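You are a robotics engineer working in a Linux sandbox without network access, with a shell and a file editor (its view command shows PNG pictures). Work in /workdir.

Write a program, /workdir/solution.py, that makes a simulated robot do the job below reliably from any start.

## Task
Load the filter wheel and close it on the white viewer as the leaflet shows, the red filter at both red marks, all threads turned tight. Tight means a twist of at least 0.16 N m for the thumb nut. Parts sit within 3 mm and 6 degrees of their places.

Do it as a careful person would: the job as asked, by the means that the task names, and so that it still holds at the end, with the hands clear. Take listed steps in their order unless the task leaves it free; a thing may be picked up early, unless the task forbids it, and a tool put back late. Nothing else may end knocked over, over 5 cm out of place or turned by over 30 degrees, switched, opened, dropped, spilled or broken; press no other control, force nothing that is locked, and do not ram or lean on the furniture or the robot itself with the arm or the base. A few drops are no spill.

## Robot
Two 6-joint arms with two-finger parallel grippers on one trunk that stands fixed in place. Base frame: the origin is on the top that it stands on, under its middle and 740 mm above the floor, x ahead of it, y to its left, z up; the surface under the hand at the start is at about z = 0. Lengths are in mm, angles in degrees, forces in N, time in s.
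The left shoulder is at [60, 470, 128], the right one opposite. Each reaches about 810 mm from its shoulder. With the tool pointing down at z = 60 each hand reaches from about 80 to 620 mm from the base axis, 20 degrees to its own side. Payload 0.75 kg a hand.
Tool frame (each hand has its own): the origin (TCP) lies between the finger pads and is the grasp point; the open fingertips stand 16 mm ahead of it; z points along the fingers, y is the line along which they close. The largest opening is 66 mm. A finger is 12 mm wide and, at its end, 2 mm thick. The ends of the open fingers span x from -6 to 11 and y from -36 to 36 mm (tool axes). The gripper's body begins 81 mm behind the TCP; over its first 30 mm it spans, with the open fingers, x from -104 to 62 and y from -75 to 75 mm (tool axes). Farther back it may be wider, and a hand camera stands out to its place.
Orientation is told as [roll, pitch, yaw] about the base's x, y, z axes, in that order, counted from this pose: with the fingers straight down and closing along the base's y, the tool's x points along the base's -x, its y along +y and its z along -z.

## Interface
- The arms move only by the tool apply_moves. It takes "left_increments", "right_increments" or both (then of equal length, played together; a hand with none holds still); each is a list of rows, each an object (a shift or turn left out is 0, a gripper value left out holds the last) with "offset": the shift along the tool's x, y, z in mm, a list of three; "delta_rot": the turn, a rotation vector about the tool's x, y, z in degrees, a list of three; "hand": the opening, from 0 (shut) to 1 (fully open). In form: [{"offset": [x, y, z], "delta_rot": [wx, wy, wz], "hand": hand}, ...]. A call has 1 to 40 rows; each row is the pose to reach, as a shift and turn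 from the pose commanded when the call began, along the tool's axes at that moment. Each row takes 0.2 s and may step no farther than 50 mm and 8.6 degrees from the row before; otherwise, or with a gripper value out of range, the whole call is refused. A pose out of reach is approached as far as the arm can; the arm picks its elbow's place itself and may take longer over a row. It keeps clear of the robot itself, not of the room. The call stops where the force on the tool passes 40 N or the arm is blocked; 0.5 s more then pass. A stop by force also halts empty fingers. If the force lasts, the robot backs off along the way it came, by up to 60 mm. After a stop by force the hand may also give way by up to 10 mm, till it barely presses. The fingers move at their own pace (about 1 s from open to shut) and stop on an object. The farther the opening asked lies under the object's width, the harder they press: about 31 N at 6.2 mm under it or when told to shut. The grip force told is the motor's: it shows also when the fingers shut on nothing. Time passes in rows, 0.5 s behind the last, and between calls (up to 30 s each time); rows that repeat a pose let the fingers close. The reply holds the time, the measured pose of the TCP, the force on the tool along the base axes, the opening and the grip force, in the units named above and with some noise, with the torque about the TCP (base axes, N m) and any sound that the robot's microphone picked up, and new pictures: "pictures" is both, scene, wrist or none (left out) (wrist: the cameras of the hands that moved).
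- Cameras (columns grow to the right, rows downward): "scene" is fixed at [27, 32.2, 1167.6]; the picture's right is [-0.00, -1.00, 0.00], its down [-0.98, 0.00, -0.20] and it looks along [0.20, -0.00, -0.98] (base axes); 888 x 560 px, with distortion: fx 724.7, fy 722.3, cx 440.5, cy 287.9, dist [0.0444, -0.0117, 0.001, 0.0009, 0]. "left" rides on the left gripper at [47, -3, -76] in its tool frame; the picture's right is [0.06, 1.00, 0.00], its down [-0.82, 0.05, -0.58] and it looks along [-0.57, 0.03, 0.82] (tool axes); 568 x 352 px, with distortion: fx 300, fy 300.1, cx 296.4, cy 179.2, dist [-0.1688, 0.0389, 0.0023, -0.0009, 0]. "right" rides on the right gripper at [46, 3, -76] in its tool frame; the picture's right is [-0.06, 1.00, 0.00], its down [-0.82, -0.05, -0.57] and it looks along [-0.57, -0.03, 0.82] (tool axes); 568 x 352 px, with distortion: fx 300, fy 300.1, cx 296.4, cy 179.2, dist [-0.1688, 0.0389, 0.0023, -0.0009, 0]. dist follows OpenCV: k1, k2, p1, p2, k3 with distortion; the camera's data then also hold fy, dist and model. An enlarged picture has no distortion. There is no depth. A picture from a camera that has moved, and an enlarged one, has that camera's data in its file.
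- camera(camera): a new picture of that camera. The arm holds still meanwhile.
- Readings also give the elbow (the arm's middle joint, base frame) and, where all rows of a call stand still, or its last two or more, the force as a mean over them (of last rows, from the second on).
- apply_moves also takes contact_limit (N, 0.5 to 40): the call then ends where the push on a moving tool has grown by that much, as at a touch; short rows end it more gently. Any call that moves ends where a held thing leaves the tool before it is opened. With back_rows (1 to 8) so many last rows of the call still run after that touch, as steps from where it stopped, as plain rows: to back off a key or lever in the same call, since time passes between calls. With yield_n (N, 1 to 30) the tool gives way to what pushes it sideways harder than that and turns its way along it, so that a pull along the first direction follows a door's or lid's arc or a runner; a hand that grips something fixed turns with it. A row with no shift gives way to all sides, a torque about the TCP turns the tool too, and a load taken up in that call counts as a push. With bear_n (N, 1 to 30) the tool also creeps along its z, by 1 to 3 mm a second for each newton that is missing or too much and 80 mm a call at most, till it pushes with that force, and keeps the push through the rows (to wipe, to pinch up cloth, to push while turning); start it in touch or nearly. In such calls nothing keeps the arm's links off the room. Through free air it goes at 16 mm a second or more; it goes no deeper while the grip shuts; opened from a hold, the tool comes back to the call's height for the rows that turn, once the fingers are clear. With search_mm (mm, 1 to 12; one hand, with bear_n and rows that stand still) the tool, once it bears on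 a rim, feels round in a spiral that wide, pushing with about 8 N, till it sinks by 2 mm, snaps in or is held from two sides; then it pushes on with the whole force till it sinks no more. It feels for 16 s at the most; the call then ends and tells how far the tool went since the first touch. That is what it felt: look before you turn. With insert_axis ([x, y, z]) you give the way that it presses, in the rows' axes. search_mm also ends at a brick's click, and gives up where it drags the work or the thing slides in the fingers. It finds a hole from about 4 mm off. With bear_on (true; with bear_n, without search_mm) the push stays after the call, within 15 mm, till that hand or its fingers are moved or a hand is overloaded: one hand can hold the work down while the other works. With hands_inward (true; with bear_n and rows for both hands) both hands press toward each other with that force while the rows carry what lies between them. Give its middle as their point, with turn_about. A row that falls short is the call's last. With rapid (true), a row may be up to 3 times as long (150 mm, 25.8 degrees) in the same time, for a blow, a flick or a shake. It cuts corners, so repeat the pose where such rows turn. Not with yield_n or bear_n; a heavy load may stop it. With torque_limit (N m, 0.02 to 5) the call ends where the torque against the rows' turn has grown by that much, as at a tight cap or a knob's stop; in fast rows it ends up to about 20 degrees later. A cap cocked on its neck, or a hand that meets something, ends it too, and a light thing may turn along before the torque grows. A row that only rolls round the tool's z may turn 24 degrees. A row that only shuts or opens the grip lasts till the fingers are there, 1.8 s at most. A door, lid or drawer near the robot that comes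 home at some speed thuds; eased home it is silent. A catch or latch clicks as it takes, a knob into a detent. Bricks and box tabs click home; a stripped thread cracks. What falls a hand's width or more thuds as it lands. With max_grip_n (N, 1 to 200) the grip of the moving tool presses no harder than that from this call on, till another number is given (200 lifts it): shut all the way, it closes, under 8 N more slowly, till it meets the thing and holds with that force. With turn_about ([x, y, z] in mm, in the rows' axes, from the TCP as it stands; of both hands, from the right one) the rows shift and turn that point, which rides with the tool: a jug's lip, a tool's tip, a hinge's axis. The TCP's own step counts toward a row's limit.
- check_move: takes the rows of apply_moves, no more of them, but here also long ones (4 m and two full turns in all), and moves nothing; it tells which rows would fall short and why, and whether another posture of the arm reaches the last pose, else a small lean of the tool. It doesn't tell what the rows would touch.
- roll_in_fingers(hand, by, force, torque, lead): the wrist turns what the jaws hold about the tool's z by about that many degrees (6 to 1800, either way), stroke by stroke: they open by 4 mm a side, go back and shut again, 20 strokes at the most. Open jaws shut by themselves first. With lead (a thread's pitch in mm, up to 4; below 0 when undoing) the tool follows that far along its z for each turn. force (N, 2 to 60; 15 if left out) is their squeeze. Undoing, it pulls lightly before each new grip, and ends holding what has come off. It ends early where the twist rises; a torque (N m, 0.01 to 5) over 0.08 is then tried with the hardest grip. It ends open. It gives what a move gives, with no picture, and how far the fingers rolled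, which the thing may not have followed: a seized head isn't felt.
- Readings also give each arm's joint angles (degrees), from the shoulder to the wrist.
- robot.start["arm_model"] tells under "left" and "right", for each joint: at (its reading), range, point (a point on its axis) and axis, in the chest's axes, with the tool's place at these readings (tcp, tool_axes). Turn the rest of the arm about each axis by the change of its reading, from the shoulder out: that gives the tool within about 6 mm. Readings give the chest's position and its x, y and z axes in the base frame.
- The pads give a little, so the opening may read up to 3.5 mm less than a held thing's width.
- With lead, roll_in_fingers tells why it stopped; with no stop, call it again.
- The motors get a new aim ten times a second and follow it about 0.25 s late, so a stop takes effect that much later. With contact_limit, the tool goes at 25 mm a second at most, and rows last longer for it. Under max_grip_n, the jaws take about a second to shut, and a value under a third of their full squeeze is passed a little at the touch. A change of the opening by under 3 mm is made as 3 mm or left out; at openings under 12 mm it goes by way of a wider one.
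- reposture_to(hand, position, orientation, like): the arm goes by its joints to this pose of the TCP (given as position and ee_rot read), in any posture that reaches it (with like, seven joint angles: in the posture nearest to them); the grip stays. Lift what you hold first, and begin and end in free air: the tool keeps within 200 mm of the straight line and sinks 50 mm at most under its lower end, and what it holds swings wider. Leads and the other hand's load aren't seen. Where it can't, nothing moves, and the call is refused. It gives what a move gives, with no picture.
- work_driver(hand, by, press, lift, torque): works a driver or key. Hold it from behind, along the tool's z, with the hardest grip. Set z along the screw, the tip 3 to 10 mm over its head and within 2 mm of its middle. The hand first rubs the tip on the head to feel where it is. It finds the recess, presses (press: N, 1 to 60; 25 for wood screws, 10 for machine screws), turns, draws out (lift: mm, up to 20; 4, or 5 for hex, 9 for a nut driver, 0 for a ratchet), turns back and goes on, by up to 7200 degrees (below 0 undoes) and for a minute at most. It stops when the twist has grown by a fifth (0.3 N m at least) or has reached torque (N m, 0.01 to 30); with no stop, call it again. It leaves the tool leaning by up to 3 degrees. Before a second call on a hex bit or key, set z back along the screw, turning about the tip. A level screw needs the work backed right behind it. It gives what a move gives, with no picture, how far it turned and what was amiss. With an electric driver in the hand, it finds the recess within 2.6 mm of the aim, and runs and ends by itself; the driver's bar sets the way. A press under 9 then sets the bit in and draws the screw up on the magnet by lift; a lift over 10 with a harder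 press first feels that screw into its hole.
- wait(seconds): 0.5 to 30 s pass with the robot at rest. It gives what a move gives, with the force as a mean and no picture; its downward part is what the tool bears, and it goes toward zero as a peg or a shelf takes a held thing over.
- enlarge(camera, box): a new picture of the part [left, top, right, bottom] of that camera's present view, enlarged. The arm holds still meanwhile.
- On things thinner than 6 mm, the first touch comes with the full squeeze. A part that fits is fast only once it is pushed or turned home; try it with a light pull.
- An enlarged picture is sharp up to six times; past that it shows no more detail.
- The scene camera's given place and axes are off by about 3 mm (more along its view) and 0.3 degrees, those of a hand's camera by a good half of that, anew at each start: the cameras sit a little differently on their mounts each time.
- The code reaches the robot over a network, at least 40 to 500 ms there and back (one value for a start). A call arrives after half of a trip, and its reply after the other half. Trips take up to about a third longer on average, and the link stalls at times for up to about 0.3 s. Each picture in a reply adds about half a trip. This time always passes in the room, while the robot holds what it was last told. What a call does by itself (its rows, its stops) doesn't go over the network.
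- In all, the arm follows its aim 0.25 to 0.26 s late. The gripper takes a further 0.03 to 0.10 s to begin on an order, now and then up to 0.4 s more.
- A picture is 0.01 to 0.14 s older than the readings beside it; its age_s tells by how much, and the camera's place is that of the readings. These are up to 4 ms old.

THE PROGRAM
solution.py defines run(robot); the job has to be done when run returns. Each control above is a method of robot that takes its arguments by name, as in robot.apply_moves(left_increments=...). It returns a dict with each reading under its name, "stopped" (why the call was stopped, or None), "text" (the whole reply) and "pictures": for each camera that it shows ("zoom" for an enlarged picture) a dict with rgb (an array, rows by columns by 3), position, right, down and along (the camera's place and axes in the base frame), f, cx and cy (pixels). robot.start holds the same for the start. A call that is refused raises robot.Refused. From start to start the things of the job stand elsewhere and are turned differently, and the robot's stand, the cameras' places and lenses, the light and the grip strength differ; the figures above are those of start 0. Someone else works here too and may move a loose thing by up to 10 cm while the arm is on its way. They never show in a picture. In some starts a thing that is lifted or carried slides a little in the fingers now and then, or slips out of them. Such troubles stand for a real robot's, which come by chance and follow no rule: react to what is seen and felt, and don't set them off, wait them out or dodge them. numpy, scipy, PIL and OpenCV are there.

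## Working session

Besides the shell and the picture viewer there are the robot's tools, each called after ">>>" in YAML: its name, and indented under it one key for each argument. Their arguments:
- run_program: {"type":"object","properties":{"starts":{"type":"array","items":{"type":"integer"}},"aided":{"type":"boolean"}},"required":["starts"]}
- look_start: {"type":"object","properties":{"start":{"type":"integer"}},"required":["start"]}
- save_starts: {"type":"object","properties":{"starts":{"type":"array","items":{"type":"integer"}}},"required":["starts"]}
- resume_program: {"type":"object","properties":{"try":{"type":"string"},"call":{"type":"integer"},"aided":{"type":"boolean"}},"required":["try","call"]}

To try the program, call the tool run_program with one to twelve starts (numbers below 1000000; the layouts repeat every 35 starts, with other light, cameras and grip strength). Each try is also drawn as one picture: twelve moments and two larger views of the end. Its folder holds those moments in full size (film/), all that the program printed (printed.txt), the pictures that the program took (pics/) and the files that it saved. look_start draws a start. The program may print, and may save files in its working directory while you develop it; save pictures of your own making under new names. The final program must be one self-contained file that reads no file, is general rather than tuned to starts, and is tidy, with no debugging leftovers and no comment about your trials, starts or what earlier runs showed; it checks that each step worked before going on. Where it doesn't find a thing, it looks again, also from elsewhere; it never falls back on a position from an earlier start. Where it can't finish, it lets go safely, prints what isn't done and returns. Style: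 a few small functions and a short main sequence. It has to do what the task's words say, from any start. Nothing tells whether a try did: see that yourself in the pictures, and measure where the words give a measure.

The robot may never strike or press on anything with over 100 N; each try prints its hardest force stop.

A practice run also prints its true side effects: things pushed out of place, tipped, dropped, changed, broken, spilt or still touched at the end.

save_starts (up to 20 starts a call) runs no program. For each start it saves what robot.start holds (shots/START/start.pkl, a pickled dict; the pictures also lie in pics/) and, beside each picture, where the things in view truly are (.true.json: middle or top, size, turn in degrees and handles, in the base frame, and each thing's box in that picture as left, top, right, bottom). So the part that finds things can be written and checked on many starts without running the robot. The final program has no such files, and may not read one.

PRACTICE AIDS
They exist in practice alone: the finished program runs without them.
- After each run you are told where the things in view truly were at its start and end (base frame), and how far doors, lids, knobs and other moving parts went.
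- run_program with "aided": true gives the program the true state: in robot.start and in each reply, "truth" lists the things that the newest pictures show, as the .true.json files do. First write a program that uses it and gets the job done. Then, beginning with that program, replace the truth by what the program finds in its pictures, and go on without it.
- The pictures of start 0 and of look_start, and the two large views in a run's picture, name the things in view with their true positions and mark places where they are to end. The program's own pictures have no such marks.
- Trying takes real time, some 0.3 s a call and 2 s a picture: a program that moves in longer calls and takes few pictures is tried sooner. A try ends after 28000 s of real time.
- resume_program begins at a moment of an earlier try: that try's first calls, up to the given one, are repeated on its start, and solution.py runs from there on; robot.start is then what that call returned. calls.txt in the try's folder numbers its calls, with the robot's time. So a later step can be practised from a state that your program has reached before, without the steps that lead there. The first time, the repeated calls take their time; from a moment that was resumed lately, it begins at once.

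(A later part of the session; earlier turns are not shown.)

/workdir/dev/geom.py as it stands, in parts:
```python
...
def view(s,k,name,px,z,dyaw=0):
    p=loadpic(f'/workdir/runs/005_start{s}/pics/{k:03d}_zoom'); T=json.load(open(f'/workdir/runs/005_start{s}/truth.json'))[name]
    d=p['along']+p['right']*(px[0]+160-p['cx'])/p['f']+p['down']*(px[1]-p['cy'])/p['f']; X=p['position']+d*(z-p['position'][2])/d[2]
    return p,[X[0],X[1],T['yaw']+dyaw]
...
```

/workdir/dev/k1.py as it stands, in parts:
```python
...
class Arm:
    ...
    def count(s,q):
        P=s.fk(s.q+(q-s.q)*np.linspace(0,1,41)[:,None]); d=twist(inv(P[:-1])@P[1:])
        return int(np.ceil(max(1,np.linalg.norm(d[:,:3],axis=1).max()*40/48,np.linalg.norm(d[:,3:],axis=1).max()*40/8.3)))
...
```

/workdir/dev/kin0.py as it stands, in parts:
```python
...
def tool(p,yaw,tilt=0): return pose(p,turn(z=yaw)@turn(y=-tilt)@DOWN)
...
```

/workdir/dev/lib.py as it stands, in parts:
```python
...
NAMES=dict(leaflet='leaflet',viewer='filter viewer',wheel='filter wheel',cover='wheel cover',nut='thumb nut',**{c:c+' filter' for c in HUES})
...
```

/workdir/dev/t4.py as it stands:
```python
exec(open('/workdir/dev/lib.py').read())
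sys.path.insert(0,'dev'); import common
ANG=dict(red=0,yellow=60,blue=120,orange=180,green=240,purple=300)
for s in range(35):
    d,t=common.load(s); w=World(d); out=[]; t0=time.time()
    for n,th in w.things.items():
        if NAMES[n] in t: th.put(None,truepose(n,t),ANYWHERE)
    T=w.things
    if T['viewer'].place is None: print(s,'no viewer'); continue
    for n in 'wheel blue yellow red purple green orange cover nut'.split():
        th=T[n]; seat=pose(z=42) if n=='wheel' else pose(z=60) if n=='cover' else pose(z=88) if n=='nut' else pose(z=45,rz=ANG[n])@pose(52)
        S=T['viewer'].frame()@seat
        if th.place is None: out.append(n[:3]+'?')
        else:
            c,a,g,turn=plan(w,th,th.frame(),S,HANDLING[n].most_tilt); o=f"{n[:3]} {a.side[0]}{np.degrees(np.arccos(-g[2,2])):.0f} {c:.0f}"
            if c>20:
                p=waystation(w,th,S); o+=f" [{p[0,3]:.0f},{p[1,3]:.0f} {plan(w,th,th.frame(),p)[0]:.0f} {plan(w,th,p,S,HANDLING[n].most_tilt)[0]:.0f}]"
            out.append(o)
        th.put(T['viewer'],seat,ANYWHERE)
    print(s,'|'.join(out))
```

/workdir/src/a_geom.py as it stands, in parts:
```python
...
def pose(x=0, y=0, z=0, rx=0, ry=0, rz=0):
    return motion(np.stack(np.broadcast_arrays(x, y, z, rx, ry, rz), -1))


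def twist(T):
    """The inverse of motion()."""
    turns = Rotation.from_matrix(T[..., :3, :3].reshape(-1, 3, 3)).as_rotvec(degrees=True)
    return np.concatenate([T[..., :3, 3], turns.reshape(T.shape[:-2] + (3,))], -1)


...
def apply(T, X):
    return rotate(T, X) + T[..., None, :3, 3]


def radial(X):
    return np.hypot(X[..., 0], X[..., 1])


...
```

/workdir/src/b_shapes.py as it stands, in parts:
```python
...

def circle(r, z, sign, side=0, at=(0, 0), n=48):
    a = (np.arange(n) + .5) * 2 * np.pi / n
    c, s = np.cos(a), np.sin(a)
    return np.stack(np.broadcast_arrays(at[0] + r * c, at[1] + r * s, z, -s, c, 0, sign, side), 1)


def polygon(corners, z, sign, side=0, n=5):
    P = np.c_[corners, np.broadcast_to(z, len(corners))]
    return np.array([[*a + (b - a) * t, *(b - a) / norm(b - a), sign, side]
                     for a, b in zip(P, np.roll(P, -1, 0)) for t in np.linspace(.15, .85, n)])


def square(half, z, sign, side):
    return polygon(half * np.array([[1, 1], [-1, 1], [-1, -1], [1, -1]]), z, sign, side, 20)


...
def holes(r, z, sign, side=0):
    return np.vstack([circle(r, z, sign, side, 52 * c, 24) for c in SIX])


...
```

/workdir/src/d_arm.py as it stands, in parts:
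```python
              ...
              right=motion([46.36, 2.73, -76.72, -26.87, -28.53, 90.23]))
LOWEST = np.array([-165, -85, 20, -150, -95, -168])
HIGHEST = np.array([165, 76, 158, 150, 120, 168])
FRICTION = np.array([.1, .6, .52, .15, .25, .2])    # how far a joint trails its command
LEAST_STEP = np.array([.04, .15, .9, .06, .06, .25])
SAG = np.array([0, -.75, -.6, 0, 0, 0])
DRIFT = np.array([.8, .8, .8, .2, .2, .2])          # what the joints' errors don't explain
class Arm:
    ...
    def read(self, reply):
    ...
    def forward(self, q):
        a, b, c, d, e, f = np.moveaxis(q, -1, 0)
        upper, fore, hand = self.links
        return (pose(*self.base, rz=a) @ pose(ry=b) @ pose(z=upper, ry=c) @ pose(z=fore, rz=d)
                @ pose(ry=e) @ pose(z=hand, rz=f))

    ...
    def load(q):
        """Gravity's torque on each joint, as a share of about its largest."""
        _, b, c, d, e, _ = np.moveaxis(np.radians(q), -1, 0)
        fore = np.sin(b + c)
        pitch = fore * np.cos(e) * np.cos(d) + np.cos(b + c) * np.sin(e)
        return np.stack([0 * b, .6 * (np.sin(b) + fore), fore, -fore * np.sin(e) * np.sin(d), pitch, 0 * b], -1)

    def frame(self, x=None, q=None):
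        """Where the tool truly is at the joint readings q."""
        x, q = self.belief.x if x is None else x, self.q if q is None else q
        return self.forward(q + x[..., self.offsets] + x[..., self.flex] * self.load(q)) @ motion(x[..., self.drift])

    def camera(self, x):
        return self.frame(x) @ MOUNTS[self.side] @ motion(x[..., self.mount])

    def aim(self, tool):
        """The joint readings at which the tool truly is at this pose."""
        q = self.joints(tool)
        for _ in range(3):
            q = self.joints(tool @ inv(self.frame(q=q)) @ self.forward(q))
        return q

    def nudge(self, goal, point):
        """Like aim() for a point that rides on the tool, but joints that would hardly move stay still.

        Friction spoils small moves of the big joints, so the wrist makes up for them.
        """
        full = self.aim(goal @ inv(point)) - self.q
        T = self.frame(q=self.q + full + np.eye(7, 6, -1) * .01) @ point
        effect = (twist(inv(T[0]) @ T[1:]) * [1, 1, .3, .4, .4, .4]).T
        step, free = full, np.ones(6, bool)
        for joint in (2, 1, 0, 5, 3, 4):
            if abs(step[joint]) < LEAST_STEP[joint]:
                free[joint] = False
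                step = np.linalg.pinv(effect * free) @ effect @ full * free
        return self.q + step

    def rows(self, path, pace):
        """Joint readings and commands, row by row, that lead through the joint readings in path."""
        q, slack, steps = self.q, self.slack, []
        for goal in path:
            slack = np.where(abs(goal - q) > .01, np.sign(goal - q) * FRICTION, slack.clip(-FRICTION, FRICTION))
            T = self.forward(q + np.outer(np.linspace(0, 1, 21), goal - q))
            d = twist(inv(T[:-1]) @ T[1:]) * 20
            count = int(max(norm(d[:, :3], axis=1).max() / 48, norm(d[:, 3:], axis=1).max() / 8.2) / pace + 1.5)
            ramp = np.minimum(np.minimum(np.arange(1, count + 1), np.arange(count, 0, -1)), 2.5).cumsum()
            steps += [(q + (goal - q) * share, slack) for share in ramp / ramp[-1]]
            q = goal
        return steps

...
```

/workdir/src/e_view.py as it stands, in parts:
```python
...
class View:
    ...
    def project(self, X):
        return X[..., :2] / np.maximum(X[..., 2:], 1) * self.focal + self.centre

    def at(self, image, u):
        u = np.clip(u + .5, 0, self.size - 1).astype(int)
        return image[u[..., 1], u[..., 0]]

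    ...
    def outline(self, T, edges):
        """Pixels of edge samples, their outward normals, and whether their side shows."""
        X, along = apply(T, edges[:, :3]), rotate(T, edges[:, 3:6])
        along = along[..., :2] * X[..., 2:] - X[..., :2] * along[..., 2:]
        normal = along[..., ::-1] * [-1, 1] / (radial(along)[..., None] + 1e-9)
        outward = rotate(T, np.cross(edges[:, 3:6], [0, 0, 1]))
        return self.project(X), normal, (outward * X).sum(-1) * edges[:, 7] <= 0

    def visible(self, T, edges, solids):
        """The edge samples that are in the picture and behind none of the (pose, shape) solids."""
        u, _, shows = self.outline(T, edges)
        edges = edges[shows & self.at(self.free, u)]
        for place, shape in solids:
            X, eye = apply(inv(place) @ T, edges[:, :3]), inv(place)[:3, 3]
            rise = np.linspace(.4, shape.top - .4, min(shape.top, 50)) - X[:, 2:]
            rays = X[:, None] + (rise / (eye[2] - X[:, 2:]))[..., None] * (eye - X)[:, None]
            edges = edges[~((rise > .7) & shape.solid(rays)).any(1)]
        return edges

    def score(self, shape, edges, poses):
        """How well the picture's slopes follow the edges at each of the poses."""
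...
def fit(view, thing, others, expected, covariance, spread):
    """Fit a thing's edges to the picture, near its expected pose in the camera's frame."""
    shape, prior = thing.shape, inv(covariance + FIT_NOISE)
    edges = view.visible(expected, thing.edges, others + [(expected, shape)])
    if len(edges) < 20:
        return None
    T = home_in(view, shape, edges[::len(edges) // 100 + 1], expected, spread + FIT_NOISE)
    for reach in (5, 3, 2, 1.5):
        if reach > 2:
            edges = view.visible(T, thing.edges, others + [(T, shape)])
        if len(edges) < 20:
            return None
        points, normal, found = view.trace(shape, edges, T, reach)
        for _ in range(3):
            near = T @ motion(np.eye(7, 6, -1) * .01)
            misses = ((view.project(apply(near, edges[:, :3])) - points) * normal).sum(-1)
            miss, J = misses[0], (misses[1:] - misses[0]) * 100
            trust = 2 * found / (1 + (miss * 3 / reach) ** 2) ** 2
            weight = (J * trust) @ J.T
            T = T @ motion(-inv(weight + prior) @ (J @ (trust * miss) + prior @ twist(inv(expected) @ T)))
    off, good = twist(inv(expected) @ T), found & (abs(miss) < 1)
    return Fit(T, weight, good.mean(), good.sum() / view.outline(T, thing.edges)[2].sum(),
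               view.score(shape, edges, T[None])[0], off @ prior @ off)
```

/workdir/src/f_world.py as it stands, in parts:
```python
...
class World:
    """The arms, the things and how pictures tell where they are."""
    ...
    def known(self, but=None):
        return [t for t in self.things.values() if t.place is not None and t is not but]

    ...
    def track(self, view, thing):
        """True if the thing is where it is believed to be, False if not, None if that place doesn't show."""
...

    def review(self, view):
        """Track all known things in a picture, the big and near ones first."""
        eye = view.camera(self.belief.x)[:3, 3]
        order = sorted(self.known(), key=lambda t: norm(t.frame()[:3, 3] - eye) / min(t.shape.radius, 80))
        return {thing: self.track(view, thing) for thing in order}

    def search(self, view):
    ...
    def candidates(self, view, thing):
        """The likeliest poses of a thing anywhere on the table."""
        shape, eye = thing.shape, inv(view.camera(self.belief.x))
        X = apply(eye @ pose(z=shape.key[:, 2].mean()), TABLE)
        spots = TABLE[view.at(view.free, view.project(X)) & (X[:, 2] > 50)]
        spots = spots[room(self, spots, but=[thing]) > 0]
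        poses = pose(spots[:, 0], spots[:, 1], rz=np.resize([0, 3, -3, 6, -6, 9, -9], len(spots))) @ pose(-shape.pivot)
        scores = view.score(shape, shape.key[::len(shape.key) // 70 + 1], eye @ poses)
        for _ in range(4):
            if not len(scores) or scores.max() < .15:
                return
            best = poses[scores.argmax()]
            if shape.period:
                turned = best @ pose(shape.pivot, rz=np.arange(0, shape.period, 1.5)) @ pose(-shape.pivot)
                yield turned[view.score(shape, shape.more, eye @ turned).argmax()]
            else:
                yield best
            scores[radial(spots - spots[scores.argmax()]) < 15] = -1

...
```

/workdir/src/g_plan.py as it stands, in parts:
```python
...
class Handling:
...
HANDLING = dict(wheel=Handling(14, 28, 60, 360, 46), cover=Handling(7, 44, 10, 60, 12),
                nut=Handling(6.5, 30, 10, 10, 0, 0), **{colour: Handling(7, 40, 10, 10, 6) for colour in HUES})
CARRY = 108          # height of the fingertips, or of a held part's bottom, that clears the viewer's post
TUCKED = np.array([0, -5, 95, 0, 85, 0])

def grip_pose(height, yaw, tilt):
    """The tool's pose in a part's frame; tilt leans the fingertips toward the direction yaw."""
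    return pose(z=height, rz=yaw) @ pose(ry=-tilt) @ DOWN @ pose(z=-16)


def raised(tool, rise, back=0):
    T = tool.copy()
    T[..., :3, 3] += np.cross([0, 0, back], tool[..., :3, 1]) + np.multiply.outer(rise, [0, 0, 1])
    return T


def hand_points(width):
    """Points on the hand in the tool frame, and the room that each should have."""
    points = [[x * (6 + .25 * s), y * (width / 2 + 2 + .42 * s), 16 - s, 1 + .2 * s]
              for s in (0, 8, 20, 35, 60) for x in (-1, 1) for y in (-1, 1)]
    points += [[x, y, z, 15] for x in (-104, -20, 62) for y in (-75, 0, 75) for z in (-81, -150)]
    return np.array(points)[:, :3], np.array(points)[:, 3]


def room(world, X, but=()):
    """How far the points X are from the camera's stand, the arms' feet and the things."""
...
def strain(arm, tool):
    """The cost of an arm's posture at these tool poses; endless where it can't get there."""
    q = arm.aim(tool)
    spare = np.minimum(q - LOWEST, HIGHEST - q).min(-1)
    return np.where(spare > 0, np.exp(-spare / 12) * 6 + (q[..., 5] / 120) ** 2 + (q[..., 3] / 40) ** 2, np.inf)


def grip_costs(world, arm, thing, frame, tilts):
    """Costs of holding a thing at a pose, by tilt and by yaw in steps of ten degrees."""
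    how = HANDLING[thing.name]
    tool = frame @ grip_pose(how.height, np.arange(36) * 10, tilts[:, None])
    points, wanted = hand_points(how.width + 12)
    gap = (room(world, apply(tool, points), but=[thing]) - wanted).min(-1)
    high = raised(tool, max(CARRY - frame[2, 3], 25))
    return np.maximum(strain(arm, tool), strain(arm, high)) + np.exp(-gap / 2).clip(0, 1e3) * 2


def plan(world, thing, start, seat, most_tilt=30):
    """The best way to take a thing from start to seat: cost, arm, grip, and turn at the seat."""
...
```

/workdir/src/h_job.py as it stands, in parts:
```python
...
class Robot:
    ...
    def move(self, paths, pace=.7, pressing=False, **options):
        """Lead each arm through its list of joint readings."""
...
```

View /workdir/tmp/a.png

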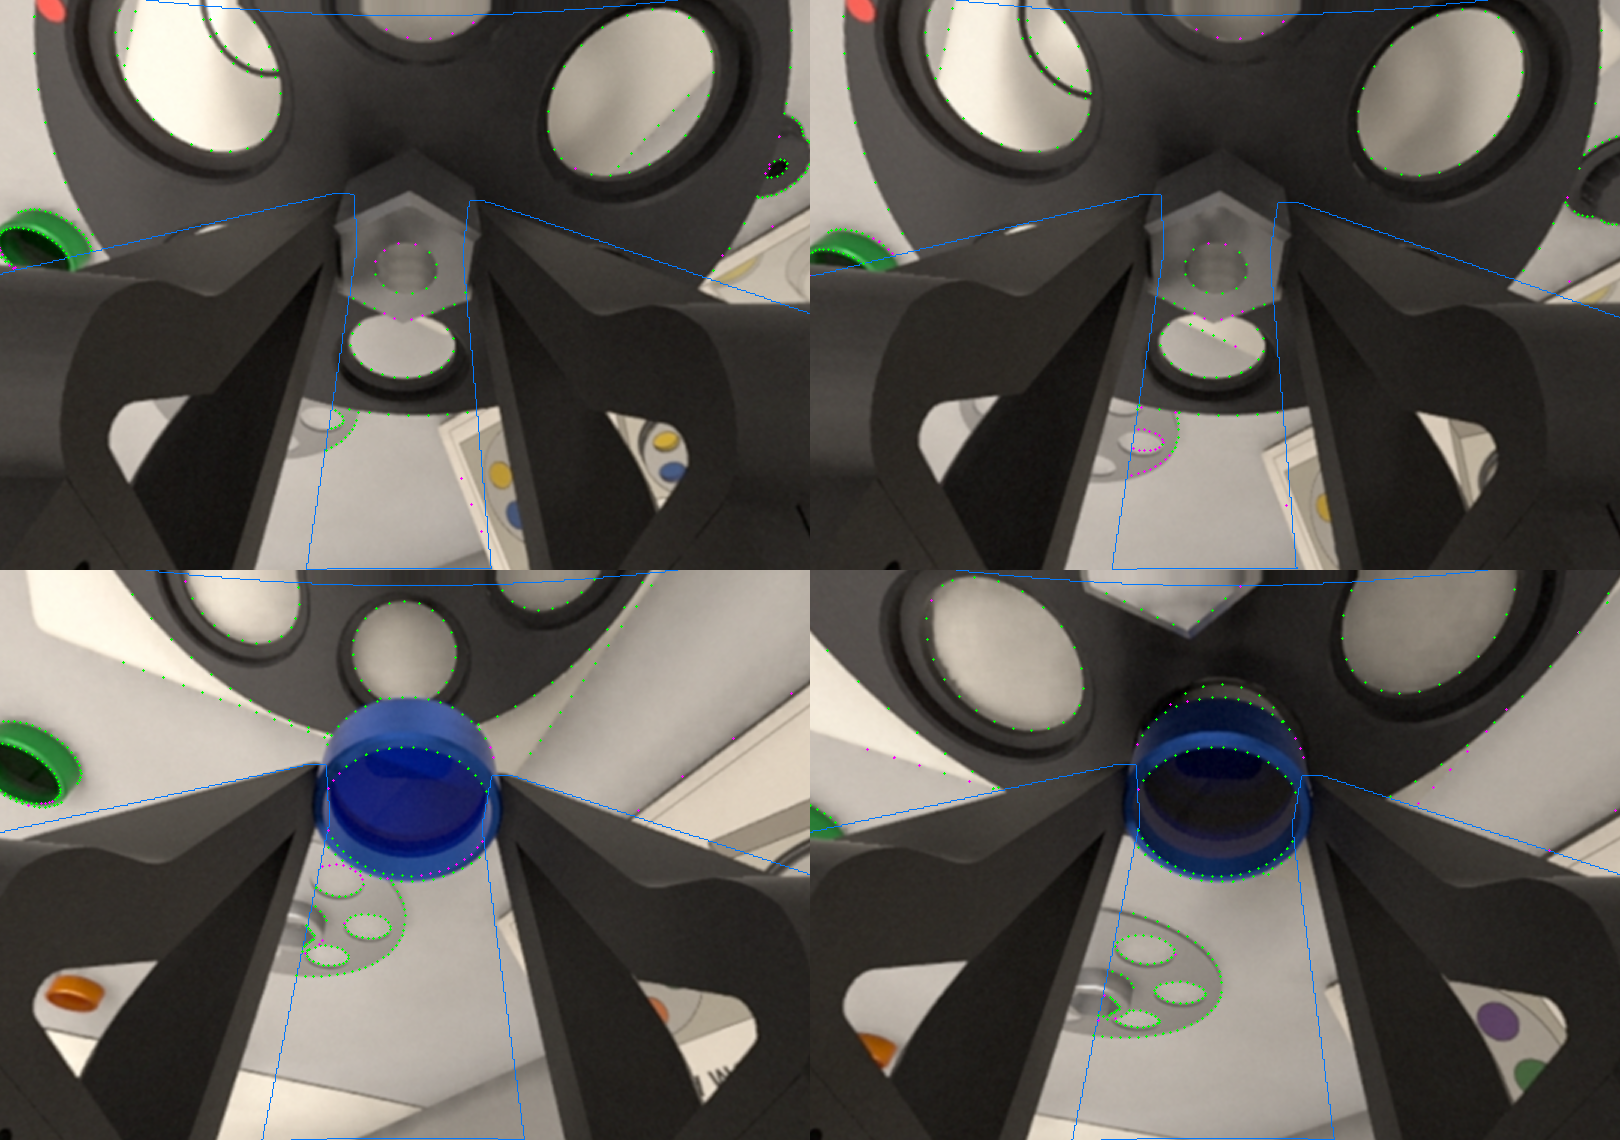

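```bash
cd /workdir && cat dev/an7.py; python3 dev/an7.py 010 | head -50; head -c 1500 runs/010_start0/calls.txt; cat dev/t2.py
```

```text
import pickle,glob,sys,numpy as np
np.set_printoptions(precision=2,suppress=True,linewidth=170)
M=[]
for f in sorted(glob.glob(f'runs/{sys.argv[1]}_start*/end.pkl')): M+=[m for m in pickle.load(open(f,'rb'))[0] if m[5]==1 and not m[6]]
q0,sl,g,q1=(np.array([m[i] for m in M]) for i in (1,2,3,4)); d=g-q0; got=q1-q0
for j in range(6):
    s=np.sign(d[:,j]); o=f'j{j}'
    still=abs(d[:,j])<=.01; x=got[still,j]*np.sign(sl[still,j]); o+=f' still n{still.sum()} {x.mean():+.2f}±{x.std():.2f}'
    for lo,hi in ((.01,.3),(.3,1.2),(1.2,8),(8,999)):
        for rev in (0,1):
            k=(abs(d[:,j])>lo)&(abs(d[:,j])<=hi)&((s*sl[:,j]<0)==rev)
            x=((got-d)[:,j]*s)[k]
            o+=f' | {"RS"[1-rev]}{hi} n{k.sum()} '+(f'{x.mean():+.2f}±{x.std():.2f}' if k.sum() else '')
    print(o)
j0 still n77 +0.03±0.08 | S0.3 n60 +0.01±0.10 | R0.3 n55 -0.04±0.10 | S1.2 n2 +0.23±0.07 | R1.2 n5 -0.12±0.12 | S8 n22 -3.01±1.05 | R8 n4 -0.09±0.11 | S999 n23 -4.93±11.60 | R999 n10 +0.06±0.40
j1 still n67 +0.06±0.08 | S0.3 n34 -0.08±0.16 | R0.3 n24 -0.21±0.18 | S1.2 n46 -0.20±0.27 | R1.2 n29 -0.17±0.40 | S8 n16 -2.26±2.46 | R8 n13 +0.10±0.28 | S999 n15 +0.03±0.44 | R999 n14 +0.30±0.28
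j2 still n144 +0.09±0.16 | S0.3 n0  | R0.3 n2 +0.09±0.41 | S1.2 n4 -0.30±0.08 | R1.2 n28 +0.46±0.26 | S8 n29 -3.10±2.12 | R8 n23 +0.32±0.33 | S999 n20 -0.33±1.24 | R999 n8 -0.02±0.38
j3 still n47 +0.09±0.16 | S0.3 n42 +0.11±0.19 | R0.3 n77 +0.12±0.20 | S1.2 n26 -0.45±0.56 | R1.2 n44 +0.14±0.25 | S8 n19 -0.85±1.05 | R8 n2 -0.00±0.01 | S999 n0  | R999 n1 +0.15±0.00
j4 still n20 +0.17±0.21 | S0.3 n35 +0.09±0.26 | R0.3 n35 +0.03±0.18 | S1.2 n33 +0.08±0.33 | R1.2 n43 +0.13±0.31 | S8 n26 -2.62±2.66 | R8 n27 +0.10±0.30 | S999 n28 -3.15±5.03 | R999 n11 +0.04±0.40
j5 still n125 +0.07±0.20 | S0.3 n12 +0.04±0.17 | R0.3 n16 +0.05±0.23 | S1.2 n14 -0.02±0.27 | R1.2 n48 +0.26±0.31 | S8 n15 -1.55±0.82 | R8 n9 -0.31±1.06 | S999 n17 +0.03±0.36 | R999 n2 +0.14±0.13
1 4.9 s apply_moves
2 5.3 s camera
3 18.5 s enlarge
4 26.4 s apply_moves
5 26.8 s camera
6 28.5 s apply_moves
7 29.6 s apply_moves
8 30.0 s camera
9 31.3 s apply_moves
10 32.6 s apply_moves
11 33.6 s apply_moves
12 34.0 s camera
13 35.9 s apply_moves
14 37.1 s apply_moves
15 37.5 s camera
16 39.8 s apply_moves
17 43.9 s apply_moves
18 44.2 s camera
19 45.9 s apply_moves
20 47.0 s apply_moves
21 48.0 s apply_moves
22 49.1 s apply_moves
23 50.1 s apply_moves
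24 51.2 s apply_moves
25 52.2 s apply_moves
26 52.6 s camera
27 54.1 s apply_moves
28 55.1 s apply_moves
29 56.2 s apply_moves
30 57.2 s apply_moves
31 58.3 s apply_moves
32 59.3 s apply_moves
33 60.3 s apply_moves
34 60.7 s camera
35 62.2 s apply_moves
36 63.3 s apply_moves
37 64.3 s apply_moves
38 65.3 s apply_moves
39 66.5 s apply_moves
40 67.5 s apply_moves
41 68.6 s apply_moves
42 69.7 s apply_moves
43 71.0 s apply_moves
44 72.0 s apply_moves
45 73.1 s apply_moves
46 74.6 s apply_moves
47 76.6 s apply_moves
48 77.0 s camera
49 82.0 s apply_moves
50 82.4 s camera
51 84.5 s apply_moves
52 85.5 s apply_moves
53 86.8 s apply_moves
54 87.8 s apply_moves
55 88.9 s apply_moves
56 89.9 s apply_moves
57 91.0 s apply_moves
58 91.4 s camera
59 92.7 s apply_moves
60 94.0 s apply_moves
61 95.1 s apply_moves
62 96.2 s apply_moves
63 96.5 s camera
64 98.5 s apply_moves
65 99.7 s apply_moves
66 100.0 s camera
67 102.6 s apply_moves
68 108.0 s apply_moves
69 108.4 s camera
70 110.3 s apply_moves
71 111.4 s apply_moves
72 112.6 s apply_exec(open('/workdir/dev/lib.py').read())
def replay(s,verbose=False):
    L=pickle.load(open(f'runs/009_start{s}/log.pkl','rb')); w=World(L['start']); t0=time.time()
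    A={a.side:a for a in w.arms}
    r,z=L['survey'][0]
    for a in w.arms: a.read(r)
    for i,p in enumerate([r['pictures']['scene']]+z):
        v=w.scene_view(p)
        for n,t in w.things.items():
            if t.place is not None: w.track(v,t)
            elif (i==0)==(n=='leaflet'): w.seek(v,t)
    seq=[(sd,None,r) for r,_ in L['survey'][1:] for sd in A]+L['cal']; ims=[]; rec=[]
    for sd,nm,r in seq:
        for a in w.arms: a.read(r)
        v=w.hand_view(A[sd],r['pictures'][sd]); out=[]
        for n,t in w.things.items():
            if t.place is None:
                if w.seek(v,t): out.append(f'+{n}')
                continue
            T,_,C=w.belief.predict(lambda x: inv(v.camera(x))@t.frame(x))
            f=w.match(v,t)
            if f is None: continue
            ok=f.share>=.55 and f.surprise<40
            d=twist(inv(T)@f.pose)
            out.append(f"{'' if ok else '!'}{n[:3]} {f.share:.2f} {f.score:.2f}")
            if ok:
                w.accept(v,t,f); rec.append((sd,n,A[sd].q,f.pose,f.weight,f.surprise,f.share,nm,f.score))
        if verbose: print(sd[0],' | '.join(out))
        ims.append(draw(w,v))
    err={n:twist(inv(truepose(n,L['truth']))@t.frame())[:2].round(0) for n,t in w.things.items() if t.place is not None}
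    print(s,f'{time.time()-t0:.0f}s',' '.join(f'{n[:3]}:{radial(e):.0f}' for n,e in err.items()),[n for n in w.things if n not in err])
    if verbose:
        for a in w.arms: print(w.belief.x[a.offsets],w.belief.x[a.flex],w.belief.x[a.mount])
    pickle.dump(rec,open(f'tmp/rec{s}.pkl','wb'))
    return ims
if __name__=='__main__':
    for s in map(int,sys.argv[1:]): ims=replay(s,len(sys.argv)==2)
    save('a',tile([ims[i] for i in (0,3,5,6,9,11,13,17,19) if i<len(ims)],3))
```

```bash
cd /workdir && ls runs/012_start0 runs/013_start0 runs/008_start1 dev | head -70; tail -40 solution.py
```

```text
dev:
an1.py
an2.py
an3.py
an4.py
an5.py
an6.py
an7.py
an8.py
base.py
common.py
geom.py
geom2.py
k1.py
kin0.py
lib.py
sv.py
t1.py
t2.py
t3.py
t4.py
v1.py
v2.py
v3.py
v4.py
vis0.py

runs/008_start1:
calls.txt
film
film.png
log.pkl
pics
printed.txt
solution.py

runs/012_start0:
calls.txt
film
film.png
pics
printed.txt
probe.txt
solution.py

runs/013_start0:
calls.txt
film
film.png
pics
printed.txt
probe.pkl
solution.py
        for x, y in np.mgrid[140:441:300, -400:401:400].reshape(2, -1).T:
            corners = whole.project(apply(eye, [x, y, 0] + np.array([[a, b, 0] for a in (-230, 230) for b in (-280, 280)])))
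            corners = (corners - whole.centre + [picture["cx"], picture["cy"]]).clip(0, picture["rgb"].shape[1::-1])
            if np.ptp(corners, axis=0).min() > 40:
                box = np.r_[corners.min(0), corners.max(0)].astype(int).tolist()
                yield self.world.scene_view(self.call("enlarge", camera="scene", box=box)["pictures"]["zoom"])

    @staticmethod
    def lookout(arm, bearing, distance, height, tilt):
        return pose(*arm.base[:2], rz=-np.sign(arm.base[1]) * bearing) @ pose(distance, 0, height, ry=-tilt) @ DOWN

    def survey(self):
        """Look round with all cameras until every thing's place is known."""
        world = self.world
        for number, spot in enumerate(LOOKOUTS):
            if not world.lost():
                break
            self.travel({arm: self.lookout(arm, *spot) for arm in world.arms})
            for view in self.scene_views() if number % 3 == 0 else ():
                world.review(view)
                world.search(view)
                if not world.lost():
                    return
            for arm in world.arms:
                world.search(self.look(arm)[0])

    def park(self, arm):
        self.travel({arm: self.lookout(arm, 0, 280, 220, 0)})

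import pickle,re
def run(robot):
    R=Robot(robot); out=[]; arm=R.world.arms[0]
    R.park(arm); R.travel({arm:R.lookout(arm,-10,540,140,10)}); R.travel({arm:R.lookout(arm,-5,540,90,10)})
    c=arm.q+arm.slack+SAG*arm.load(arm.q)
    for j,s,n,k in ((0,0,10,1),(4,.2,10,1),(4,-.2,10,1),(3,.2,10,1),(3,-.2,10,1),(0,.1,10,1),(0,-.1,10,1),(1,.25,10,1),(1,-.25,14,1),(2,.25,12,1),(2,-.25,12,1),(4,.2,10,4),(4,-.2,10,4),(1,.25,14,4)):
        for i in range(n):
            d=np.eye(6)[j]*s; rows=twist(inv(arm.forward(c))@arm.forward(c+np.outer(np.arange(1,k+1)/k,d))); c=c+d; q=arm.q
            r=R.call('apply_moves',left_increments=[dict(offset=x[:3].tolist(),delta_rot=x[3:].tolist()) for x in rows])
            out.append((j,s,k,q,arm.q,c,r['left_ft_force'],r['left_torque'],r['left_joint angles']))
    pickle.dump((out,robot.start['arm_model']),open('probe.pkl','wb'))
```

```bash
cd /workdir && cat > dev/an9.py <<'E'
exec(open('/workdir/dev/lib.py').read())
out,model=pickle.load(open('runs/013_start0/probe.pkl','rb'))
st=pickle.load(open('/workdir/shots/0/start.pkl','rb')); w=World(st); arm=w.arms[0]
lag=[];tau=[]
for j,s,k,q0,q,c,F,M,ja in out:
    T=arm.forward(q+np.eye(7,6,-1)*.01)
    J=twist(inv(T[0])@T[1:])*100   # per degree, tool frame
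    R=T[0][:3,:3]
    t=(J[:,:3]@(R.T@F))/1000*57.3+J[:,3:]@(R.T@M)
    lag.append(c-q-SAG*arm.load(q)); tau.append(-t)
lag=np.array(lag); tau=np.array(tau)
for j in range(6):
    A=np.c_[tau[:,j],np.ones(len(tau))]; p=np.linalg.lstsq(A,lag[:,j],rcond=None)[0]
    print(j,'deg/Nm',p,'K',57.3/p[0],'sd lag',lag[:,j].std().round(3),'res',(lag[:,j]-A@p).std().round(3),'tau range',tau[:,j].min().round(2),tau[:,j].max().round(2))
for i in range(10,32): print(out[i][0],lag[i],tau[i])
E
python3 dev/an9.py
```

```text
0 deg/Nm [ 0.03 -0.12] K 1958.2867789404233 sd lag 0.082 res 0.082 tau range -0.7 0.76
1 deg/Nm [0.38 0.04] K 150.78514246441307 sd lag 0.529 res 0.459 tau range -1.63 1.33
2 deg/Nm [ 0.03 -0.19] K 1985.361886358765 sd lag 0.241 res 0.239 tau range -2.35 2.72
3 deg/Nm [-0.14 -0.01] K -406.75273263075667 sd lag 0.113 res 0.113 tau range -0.26 0.23
4 deg/Nm [0.12 0.42] K 476.95652195059665 sd lag 0.234 res 0.214 tau range -1.55 1.97
5 deg/Nm [0.7  0.22] K 81.40538950697281 sd lag 0.075 res 0.073 tau range -0.06 0.04
4 [-0.1   0.51 -0.   -0.15  0.36  0.2 ] [-0.33  1.07  1.03 -0.09  0.29  0.03]
4 [-0.1   0.51 -0.05 -0.15  0.51  0.2 ] [-0.03  0.13 -0.42 -0.03 -0.29 -0.02]
4 [-0.1   0.44  0.01 -0.15  0.61  0.2 ] [0.01 0.91 0.56 0.01 0.17 0.03]
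4 [-0.09  0.43 -0.06 -0.15  0.79  0.2 ] [0.23 0.67 0.91 0.06 0.52 0.01]
4 [-0.1   0.43 -0.13 -0.15  0.77  0.2 ] [-0.12  0.16 -0.32 -0.05 -0.21  0.03]
4 [-0.1   0.41 -0.13 -0.15  0.39  0.2 ] [ 0.23 -0.01 -1.22  0.05 -0.89  0.  ]
4 [-0.1   0.38 -0.09 -0.15  0.58  0.2 ] [ 0.3   0.64  0.79  0.08  0.35 -0.01]
4 [-0.09  0.37 -0.02 -0.16  0.22  0.22] [ 0.38 -0.33 -1.86  0.11 -1.3  -0.  ]
4 [-0.09  0.35  0.01 -0.16  0.4   0.22] [-0.06 -0.42 -1.49 -0.02 -0.99  0.04]
4 [-0.09  0.35  0.01 -0.16  0.6   0.22] [ 0.62  0.76  0.61  0.21  0.16 -0.  ]
4 [-0.13  0.36 -0.05 -0.05  0.45  0.14] [ 0.04  0.75  0.6  -0.    0.15 -0.01]
4 [-0.13  0.36 -0.06 -0.05  0.27  0.14] [ 0.08  0.41 -0.62 -0.02 -0.63 -0.03]
4 [-0.13  0.32  0.03 -0.05  0.02  0.14] [ 0.23 -0.46 -2.27  0.09 -1.55  0.03]
4 [-0.12  0.31  0.02 -0.05  0.04  0.14] [ 0.05  0.19 -0.93 -0.07 -0.95 -0.02]
4 [-0.09  0.31  0.04 -0.05  0.12  0.18] [ 0.27  1.33  0.98  0.05  0.12 -0.02]
4 [-0.09  0.28  0.06 -0.05 -0.06  0.18] [ 0.76 -0.69 -1.66  0.23 -1.09 -0.02]
4 [-0.12  0.31  0.   -0.04  0.16  0.14] [ 0.49  0.16  0.1   0.14 -0.1  -0.04]
4 [-0.11  0.26  0.03 -0.04  0.28  0.15] [ 0.28  0.19  0.3   0.05  0.05 -0.02]
4 [-0.09  0.26  0.02 -0.06  0.1   0.27] [ 0.2  -0.01 -0.57  0.   -0.47 -0.04]
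4 [-0.1   0.26 -0.08 -0.06  0.29  0.26] [-0.7   1.09  0.49 -0.26 -0.19  0.02]
3 [-0.13  0.26 -0.1   0.25  0.31  0.19] [ 0.59 -0.11 -0.55  0.2  -0.38  0.02]
3 [-0.09  0.28 -0.12  0.03  0.21  0.29] [-0.2  -0.53 -1.6  -0.04 -0.99  0.01]
```

```bash
cd /workdir && python3 - <<'E'
import re
def sub(f,a,b,n=1):
    s=open(f).read(); assert s.count(a)>=1,(f,a); open(f,'w').write(s.replace(a,b) if n==0 else s.replace(a,b,n))
B='src/b_shapes.py'
sub(B,'''def circle(r, z, sign, side=0, at=(0, 0), n=48):
    a = (np.arange(n) + .5) * 2 * np.pi / n
''','''def circle(r, z, sign, side=0, at=(0, 0), spacing=1.5):
    a = np.linspace(0, 2 * np.pi, int(2 * np.pi * r / spacing), endpoint=False)
''')
sub(B,'''def polygon(corners, z, sign, side=0, n=5):''','''def polygon(corners, z, sign, side=0, spacing=1.5):''')
sub(B,'''for t in np.linspace(.15, .85, n)])''','''for t in np.arange(.12, .9, spacing / norm(b - a))])''')
sub(B,'z, sign, side, 20)','z, sign, side)')
sub(B,'52 * c, 24)','52 * c)')
s=open(B).read(); s=re.sub(r', n=\d+\)',')',s); open(B,'w').write(s)
sub(B,'[0, 0, 265, 265], -1)','[0, 0, 265, 265], -1, spacing=20)')
V='src/e_view.py'
sub(V,'''    def visible(self, T, edges, solids):
        """The edge samples that are in the picture and behind none of the (pose, shape) solids."""
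        u, _, shows = self.outline(T, edges)
        edges = edges[shows & self.at(self.free, u)]
''','''    def facing(self, T, edges):
        """The edge samples whose side shows, thinned out to some pixels apart."""
        u, _, shows = self.outline(T, edges)
        marks = np.r_[0, radial(np.diff(u, axis=0)).clip(0, 3).cumsum()] // 3
        return edges[shows & (np.diff(marks, prepend=-1) > 0)]

    def visible(self, T, edges, solids):
        """The edge samples that are in the picture and behind none of the (pose, shape) solids."""
        edges = self.facing(T, edges)
        edges = edges[self.at(self.free, self.project(apply(T, edges[:, :3])))]
''')
sub(V,'good.sum() / view.outline(T, thing.edges)[2].sum(),','good.sum() / len(view.facing(T, thing.edges)),')
sub(V,'trust = 2 * found /','trust = found /')
W='src/f_world.py'
sub(W,'view.score(shape, shape.more, eye @ turned)','view.score(shape, shape.more[::3], eye @ turned)')
sub(W,'''    def review(self, view):
        """Track all known things in a picture, the big and near ones first."""
        eye = view.camera(self.belief.x)[:3, 3]
        order = sorted(self.known(), key=lambda t: norm(t.frame()[:3, 3] - eye) / min(t.shape.radius, 80))
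        return {thing: self.track(view, thing) for thing in order}
''','''    def review(self, view, within=2000):
        """Track the known things within a distance from the camera, the big and near ones first."""
        eye = view.camera(self.belief.x)[:3, 3]
        away = {thing: norm(thing.frame()[:3, 3] - eye) for thing in self.known()}
        order = sorted(away, key=lambda thing: away[thing] / min(thing.shape.radius, 80))
        return {thing: self.track(view, thing) if away[thing] < within else None for thing in order}
''')
A='src/d_arm.py'
sub(A,'''LOWEST = np.array([-165, -85, 20, -150, -95, -168])
HIGHEST = np.array([165, 76, 158, 150, 120, 168])''','''LOWEST = dict(left=[-74, -85, 20, -150, -95, -168], right=[-60, -85, 20, -150, -95, -168])
HIGHEST = dict(left=[60, 76, 158, 150, 120, 168], right=[74, 76, 158, 150, 120, 168])''')
sub(A,'''FRICTION = np.array([.1, .6, .52, .15, .25, .2])    # how far a joint trails its command
LEAST_STEP = np.array([.04, .15, .9, .06, .06, .25])
''','''SHOULDER, ELBOW = 1, 2
FRICTION = np.array([.1, .6, .42, .1, .2, .12])     # how far a joint trails its command
LEAST_STEP = np.array([.04, .3, .9, .1, .1, .3])
''')
s=open(A).read(); i=s.index('    def nudge('); j=s.index('    def rows(')
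s=s[:i]+'''    def nudge(self, goal, point):
        """Like aim() for a point that rides on the tool, but joints that would hardly move stay still.

        Friction spoils small moves of the big joints, so the wrist makes up for them.
        """
        q, free = self.aim(goal @ inv(point)), np.ones(6, bool)
        for joint in (ELBOW, SHOULDER, 0, 5, 3, 4):
            if abs(q - self.q)[joint] < LEAST_STEP[joint]:
                free[joint] = False
                q = self.nearest(goal, point, free)
        return q

    def nearest(self, goal, point, free):
        """The joint readings that bring the point nearest to its goal when only the free joints move."""
        q, weights = self.q, [1, 1, .5, .4, .4, .4]
        for _ in range(3):
            T = self.frame(q=q + np.eye(7, 6, -1) * .01) @ point
            effect = (twist(inv(T[0]) @ T[1:]) * weights).T * 100
            q = q + np.linalg.pinv(effect * free) @ (twist(inv(T[0]) @ goal) * weights) * free
        return q

'''+s[j:]
open(A,'w').write(s)
P='src/g_plan.py'
sub(P,'''    spare = np.minimum(q - LOWEST, HIGHEST - q).min(-1)
''','''    spare = (np.minimum(q - LOWEST[arm.side], HIGHEST[arm.side] - q) * [3, 1, 1, 1, 1, 1]).min(-1)
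''')
sub(P,'''def raised(tool, rise, back=0):
    T = tool.copy()
    T[..., :3, 3] += np.cross([0, 0, back], tool[..., :3, 1]) + np.multiply.outer(rise, [0, 0, 1])
    return T
''','''def raised(tool, rise):
    return pose(z=rise) @ tool


def overlook(tool, rise):
    """A pose above a tool pose, and so far back that the camera sees what the fingers are going to."""
    back = 35 - rise * radial(tool[..., :3, 2]) / tool[..., 2, 2]
    return pose(-back * tool[..., 1, 1], back * tool[..., 0, 1], rise) @ tool
''')
sub(P,'''    tool = frame @ grip_pose(how.height, np.arange(36) * 10, tilts[:, None])
    points, wanted = hand_points(how.width + 12)
    gap = (room(world, apply(tool, points), but=[thing]) - wanted).min(-1)
    high = raised(tool, max(CARRY - frame[2, 3], 25))
    return np.maximum(strain(arm, tool), strain(arm, high)) + np.exp(-gap / 2).clip(0, 1e3) * 2
''','''    tool = frame @ grip_pose(how.height, np.arange(36) * 10, tilts[:, None])
    rise = max(CARRY - frame[2, 3], 25)
    tools = np.array([tool, raised(tool, rise), overlook(tool, rise)])
    points, wanted = hand_points(how.width + 12)
    X = apply(tools, points)
    gap = np.minimum(room(world, X, but=[thing]) - wanted, norm(X - arm.base * [1, 1, 0], axis=-1) - FOOT).min(-1)
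    return (strain(arm, tools) + np.exp(-gap / 2).clip(0, 1e3) * 2).max(0)
''')
sub(P,'''TUCKED = ''','''FOOT = 134           # the robot lets no part of a hand come nearer than this to its arm's foot
TUCKED = ''')
sub(P,'Handling(7, 40, 10, 10, 6)','Handling(8, 40, 10, 10, 5)')
E
python3 dev/t2.py 0 14 29 3 2>&1 | tail; python3 dev/t4.py
```

```text
0 15s lea:4 vie:5 whe:7 cov:4 red:4 ora:3 yel:8 gre:4 blu:7 pur:4 nut:6 []
14 36s lea:21 vie:5 whe:8 cov:15 red:0 ora:1 yel:10 gre:4 blu:10 pur:20 nut:8 []
29 20s vie:6 whe:5 cov:4 red:4 ora:4 yel:6 gre:5 blu:8 pur:4 nut:5 ['leaflet']
3 25s vie:4 whe:8 cov:2 red:3 ora:4 yel:9 gre:1 blu:10 pur:2 nut:6 ['leaflet']
0 whe l5 2|blu l10 4|yel l5 384 [420,300 10 4]|red r0 4|pur r20 9|gre r15 5|ora r10 5|cov r10 1|nut l0 117 [360,180 3 1]
1 whe l20 5|blu l5 3|yel l10 5|red r10 6|pur r0 3|gre l0 inf [60,-300 inf 9]|ora r5 2|cov r5 1|nut r0 1
2 whe l5 2|blu l10 6|yel l5 7|red r0 2|pur r5 4|gre r15 5|ora r10 4|cov r5 1|nut?
3 whe l0 2|blu l0 3|yel lnan 3|red r20 13|pur r25 11|gre r10 6|ora r5 2|cov r10 1|nut l0 2
4 whe l0 2|blu l10 5|yel l0 inf [60,-180 inf 13]|red r25 12|pur r5 4|gre r15 5|ora r10 4|cov r5 1|nut l0 1089 [420,300 7 1]
5 whe l0 2|blu lnan 2|yel l5 11|red r0 11|pur l0 inf [60,-300 inf 11]|gre r15 7|ora r5 4|cov r0 1|nut l0 1
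6 whe l15 4|blu l25 8|yel l20 7|red r0 3|pur r0 2|gre r15 6|ora r0 4|cov r5 1|nut l0 inf [420,-300 4 1]
7 whe l5 1|blu l10 4|yel l0 4|red r5 10|pur r20 8|gre l10 6|ora r20 9|cov r15 3|nut l0 4
8 whe l10 6|blu l0 2|yel?|red r0 5|pur r0 3|gre r10 4|ora r0 3|cov r0 1|nut l0 inf [420,-240 10 1]
9 whe l0 2|blu l10 4|yel l0 4|red r15 7|pur r10 4|gre r0 2|ora r5 4|cov r10 2|nut l0 3
10 whe l5 2|blu l0 2|yel l0 2|red r20 9|pur r25 9|gre r15 6|ora r5 4|cov r15 2|nut l0 7
11 whe l10 3|blu l20 14|yel l10 5|red r0 4|pur r20 10|gre r5 3|ora r0 3|cov r0 1|nut r0 3
12 whe l5 1|blu l10 4|yel l5 9|red r20 35 [300,-120 5 4]|pur l15 6|gre l20 9|ora r20 7|cov r15 3|nut lnan 2
13 whe l5 1|blu l0 2|yel l5 3|red r0 4|pur r10 5|gre l25 12|ora r15 5|cov r10 2|nut l0 5
14 whe l5 1|blu l0 2|yel l5 11|red r0 3|pur r0 2|gre r0 2|ora r10 4|cov r5 1|nut l0 4
15 whe l10 2|blu l15 5|yel l0 14|red r5 5|pur r15 6|gre r15 6|ora r10 5|cov r10 1|nut l0 inf [360,180 4 4]
16 whe l0 1|blu l0 2|yel l0 5|red r10 6|pur r25 11|gre l15 7|ora r25 9|cov r20 3|nut l0 1
17 whe l0 2|blu l0 2|yel l0 4|red r10 6|pur r15 8|gre r20 8|ora r10 4|cov r15 2|nut l0 0
18 whe l5 1|blu l0 9|yel l5 4|red r0 3|pur r0 2|gre r15 8|ora r15 5|cov r10 1|nut l0 1
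19 whe l0 2|blu l0 2|yel l0 3|red r5 4|pur r15 6|gre r20 9|ora r10 5|cov r10 2|nut l0 0
20 whe l5 1|blu l10 4|yel l0 3|red r20 13|pur r25 9|gre l25 11|ora r25 9|cov r20 4|nut l0 inf [420,300 4 1]
21 whe l15 4|blu l5 4|yel l0 3|red r5 5|pur r5 5|gre r15 8|ora r5 2|cov r5 1|nut l0 inf [180,-60 5 6]
22 whe l10 1|blu l15 5|yel l5 2007 [300,180 44 3]|red r5 4|pur r15 6|gre r20 8|ora r10 4|cov r10 2|nut l0 5
23 whe l5 1|blu l0 3|yel l0 2|red r15 7|pur r15 6|gre r25 15|ora r5 2|cov r10 1|nut l0 3
24 whe l15 5|blu l0 6|yel l15 7|red r0 2|pur r0 2|gre r20 9|ora r0 3|cov r0 1|nut l0 inf [240,60 1 6]
25 whe l0 2|blu lnan 2|yel l0 3|red rnan 2|pur r0 7|gre r10 6|ora r15 6|cov r5 1|nut l0 1
26 whe l5 1|blu l10 4|yel l10 4|red r0 3|pur r20 13|gre r20 8|ora r15 5|cov r10 2|nut l0 2
27 whe l0 2|blu l0 2|yel l0 3|red r10 7|pur r20 9|gre r25 12|ora r20 7|cov r20 3|nut l0 2000 [360,240 6 0]
28 whe l5 2|blu l10 4|yel l5 4|red r0 4|pur r10 6|gre r15 7|ora r10 5|cov r10 1|nut l0 2
29 whe l10 4|blu l15 5|yel l10 4|red r10 7|pur r25 11|gre l15 6|ora r25 9|cov r20 3|nut lnan 5
30 whe l10 5|blu l0 2|yel l5 4|red r5 6|pur r0 2|gre r0 2|ora r5 3|cov r5 1|nut l0 inf [180,-120 9 4]
31 whe l0 1|blu l0 3|yel l0 inf [60,-300 inf 10]|red r0 3|pur r10 6|gre r20 10|ora r15 8|cov r10 2|nut l0 0
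32 whe l15 2|blu l0 2|yel l10 5|red r0 4|pur r0 3|gre r5 3|ora r5 2|cov rnan 1|nut l0 inf [420,-180 11 1]
33 whe l15 5|blu l0 2|yel l0 6|red r10 5|pur r0 3|gre r10 4|ora r5 3|cov r10 1|nut l0 inf [240,0 3 7]
34 whe l15 3|blu l0 3|yel l5 5|red r5 4|pur r0 3|gre r15 7|ora r5 3|cov r5 1|nut l0 inf [420,-180 9 1]/workdir/dev/t4.py:15: RuntimeWarning: invalid value encountered in arccos
  c,a,g,turn=plan(w,th,th.frame(),S,HANDLING[n].most_tilt); o=f"{n[:3]} {a.side[0]}{np.degrees(np.arccos(-g[2,2])):.0f} {c:.0f}"
```

```bash
cd /workdir && cat > dev/t5.py <<'E'
exec(open('/workdir/dev/lib.py').read())
sys.path.insert(0,'dev'); import common
R=[]
for s in range(35):
    d,t=common.load(s)
    for n in NAMES:
        if n in('leaflet','viewer') or NAMES[n] not in t: continue
        x,y=t[NAMES[n]]['centre'][:2]; v=np.array([x-60,470-abs(y)])
        R.append((np.degrees(np.arctan2(v[1],v[0])),norm(v),s,n,x,y))
print('by bearing'); [print(f'{b:.0f} {r:.0f}',*o[:2],np.round(o[2:])) for b,r,*o in sorted(R)[::-1][:14]]
print('by dist'); [print(f'{b:.0f} {r:.0f}',*o[:2],np.round(o[2:])) for b,r,*o in sorted(R,key=lambda r:r[1])[:12]]
print('least bearing',[(round(b),round(r)) for b,r,*o in sorted(R)[:5]])
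E
python3 dev/t5.py; cat runs/011_start3/printed.txt | cut -c1-250 | head -30; head -c 2500 runs/012_start0/probe.txt
```

```text
by bearing
100 267 31 yellow [ 13. 207.]
98 334 4 yellow [ 16. 139.]
96 360 5 purple [  23. -112.]
96 186 4 red [  42. -285.]
90 390 1 green [ 57. -80.]
89 254 3 purple [  66. -216.]
88 243 0 purple [  69. -227.]
88 258 11 purple [  70. -212.]
85 435 32 nut [97. 37.]
85 464 23 green [101.  -8.]
84 430 13 green [102.  42.]
84 300 24 green [  93. -172.]
82 261 15 nut [ 95. 211.]
81 371 31 green [ 117. -103.]
by dist
65 135 22 yellow [118. 348.]
-7 140 0 yellow [199. 488.]
-7 140 15 yellow [199. 488.]
70 140 5 red [ 108. -338.]
15 142 18 blue [197. 434.]
35 145 12 red [ 179. -388.]
40 148 8 red [ 173. -375.]
59 149 33 yellow [136. 342.]
1 149 16 yellow [209. 468.]
54 153 25 purple [ 150. -346.]
15 155 5 yellow [209. 429.]
40 156 11 blue [180. 371.]
least bearing [(-28, 173), (-23, 213), (-19, 158), (-18, 270), (-12, 223)]
left (180, 150, 0, 0)  meet the robot's body [-78.0, -22.0, 124.0, 0.0, 78.0, 0.0] [98.0, 294.0, 150.0] n=24  no clear posture reaches the last pose from here)
left (250, 23, 0, 0)  meet the robot's body [-78.0, 7.0, 128.0, 0.0, 46.0, 0.0] [112.0, 225.0, 23.0] n=24  no clear posture reaches the last pose from here)
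left (250, 23, 90, 20)  meet the robot's body [-77.0, 10.0, 127.0, -25.0, 52.0, 122.0] [51.0, 220.0, 23.0] n=17  no clear posture reaches the last pose from here)
left (250, 23, -90, 20)  meet the robot's body [-77.0, 10.0, 127.0, 25.0, 52.0, -122.0] [177.0, 249.0, 23.0] n=32  no clear posture reaches the last pose from here)
left (250, 350, 0, 0)  meet the robot's body [-78.0, -5.0, 72.0, 0.0, 113.0, 0.0] [112.0, 225.0, 350.0] n=24  no clear posture reaches the last pose from here)
left (450, 100, 0, 0)  meet the robot's body [-78.0, 32.0, 75.0, 0.0, 73.0, -0.0] [154.0, 30.0, 100.0] n=24  no clear posture reaches the last pose from here)
left (560, 100, 0, 15)  meet the robot's body [-78.0, 44.0, 56.0, -0.0, 65.0, -0.0] [177.0, -78.0, 100.0] n=24  no clear posture reaches the last pose from here)
left out  meet the robot's body [68.0, -9.0, 105.0, 0.0, 84.0, 0.0] [154.0, 702.0, 200.0] n=21  no clear posture reaches the last pose from here)
right (180, 150, 0, 0)  meet the robot's body [80.0, -22.0, 124.0, 0.0, 78.0, -0.0] [91.0, -293.0, 150.0] n=23  no clear posture reaches the last pose from here)
right (250, 23, 0, 0)  meet the robot's body [78.0, 7.0, 128.0, -0.0, 46.0, 0.0] [112.0, -225.0, 23.0] n=24  no clear posture reaches the last pose from here)
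right (250, 23, 90, 20)  meet the robot's body [77.0, 10.0, 127.0, 25.0, 52.0, -122.0] [51.0, -220.0, 23.0] n=17  no clear posture reaches the last pose from here)
right (250, 23, -90, 20)  meet the robot's body [79.0, 10.0, 127.0, -25.0, 52.0, 122.0] [170.0, -245.0, 23.0] n=31  no clear posture reaches the last pose from here)
right (250, 350, 0, 0)  meet the robot's body [78.0, -5.0, 72.0, -0.0, 113.0, 0.0] [112.0, -225.0, 350.0] n=24  no clear posture reaches the last pose from here)
right (450, 100, 0, 0)  meet the robot's body [78.0, 32.0, 75.0, -0.0, 73.0, -0.0] [154.0, -30.0, 100.0] n=24  no clear posture reaches the last pose from here)
right (560, 100, 0, 15)  meet the robot's body [78.0, 44.0, 56.0, 0.0, 65.0, -0.0] [177.0, 78.0, 100.0] n=24  no clear posture reaches the last pose from here)
right out  meet the robot's body [-68.0, -9.0, 105.0, -0.0, 84.0, -0.0] [154.0, -702.0, 200.0]
```

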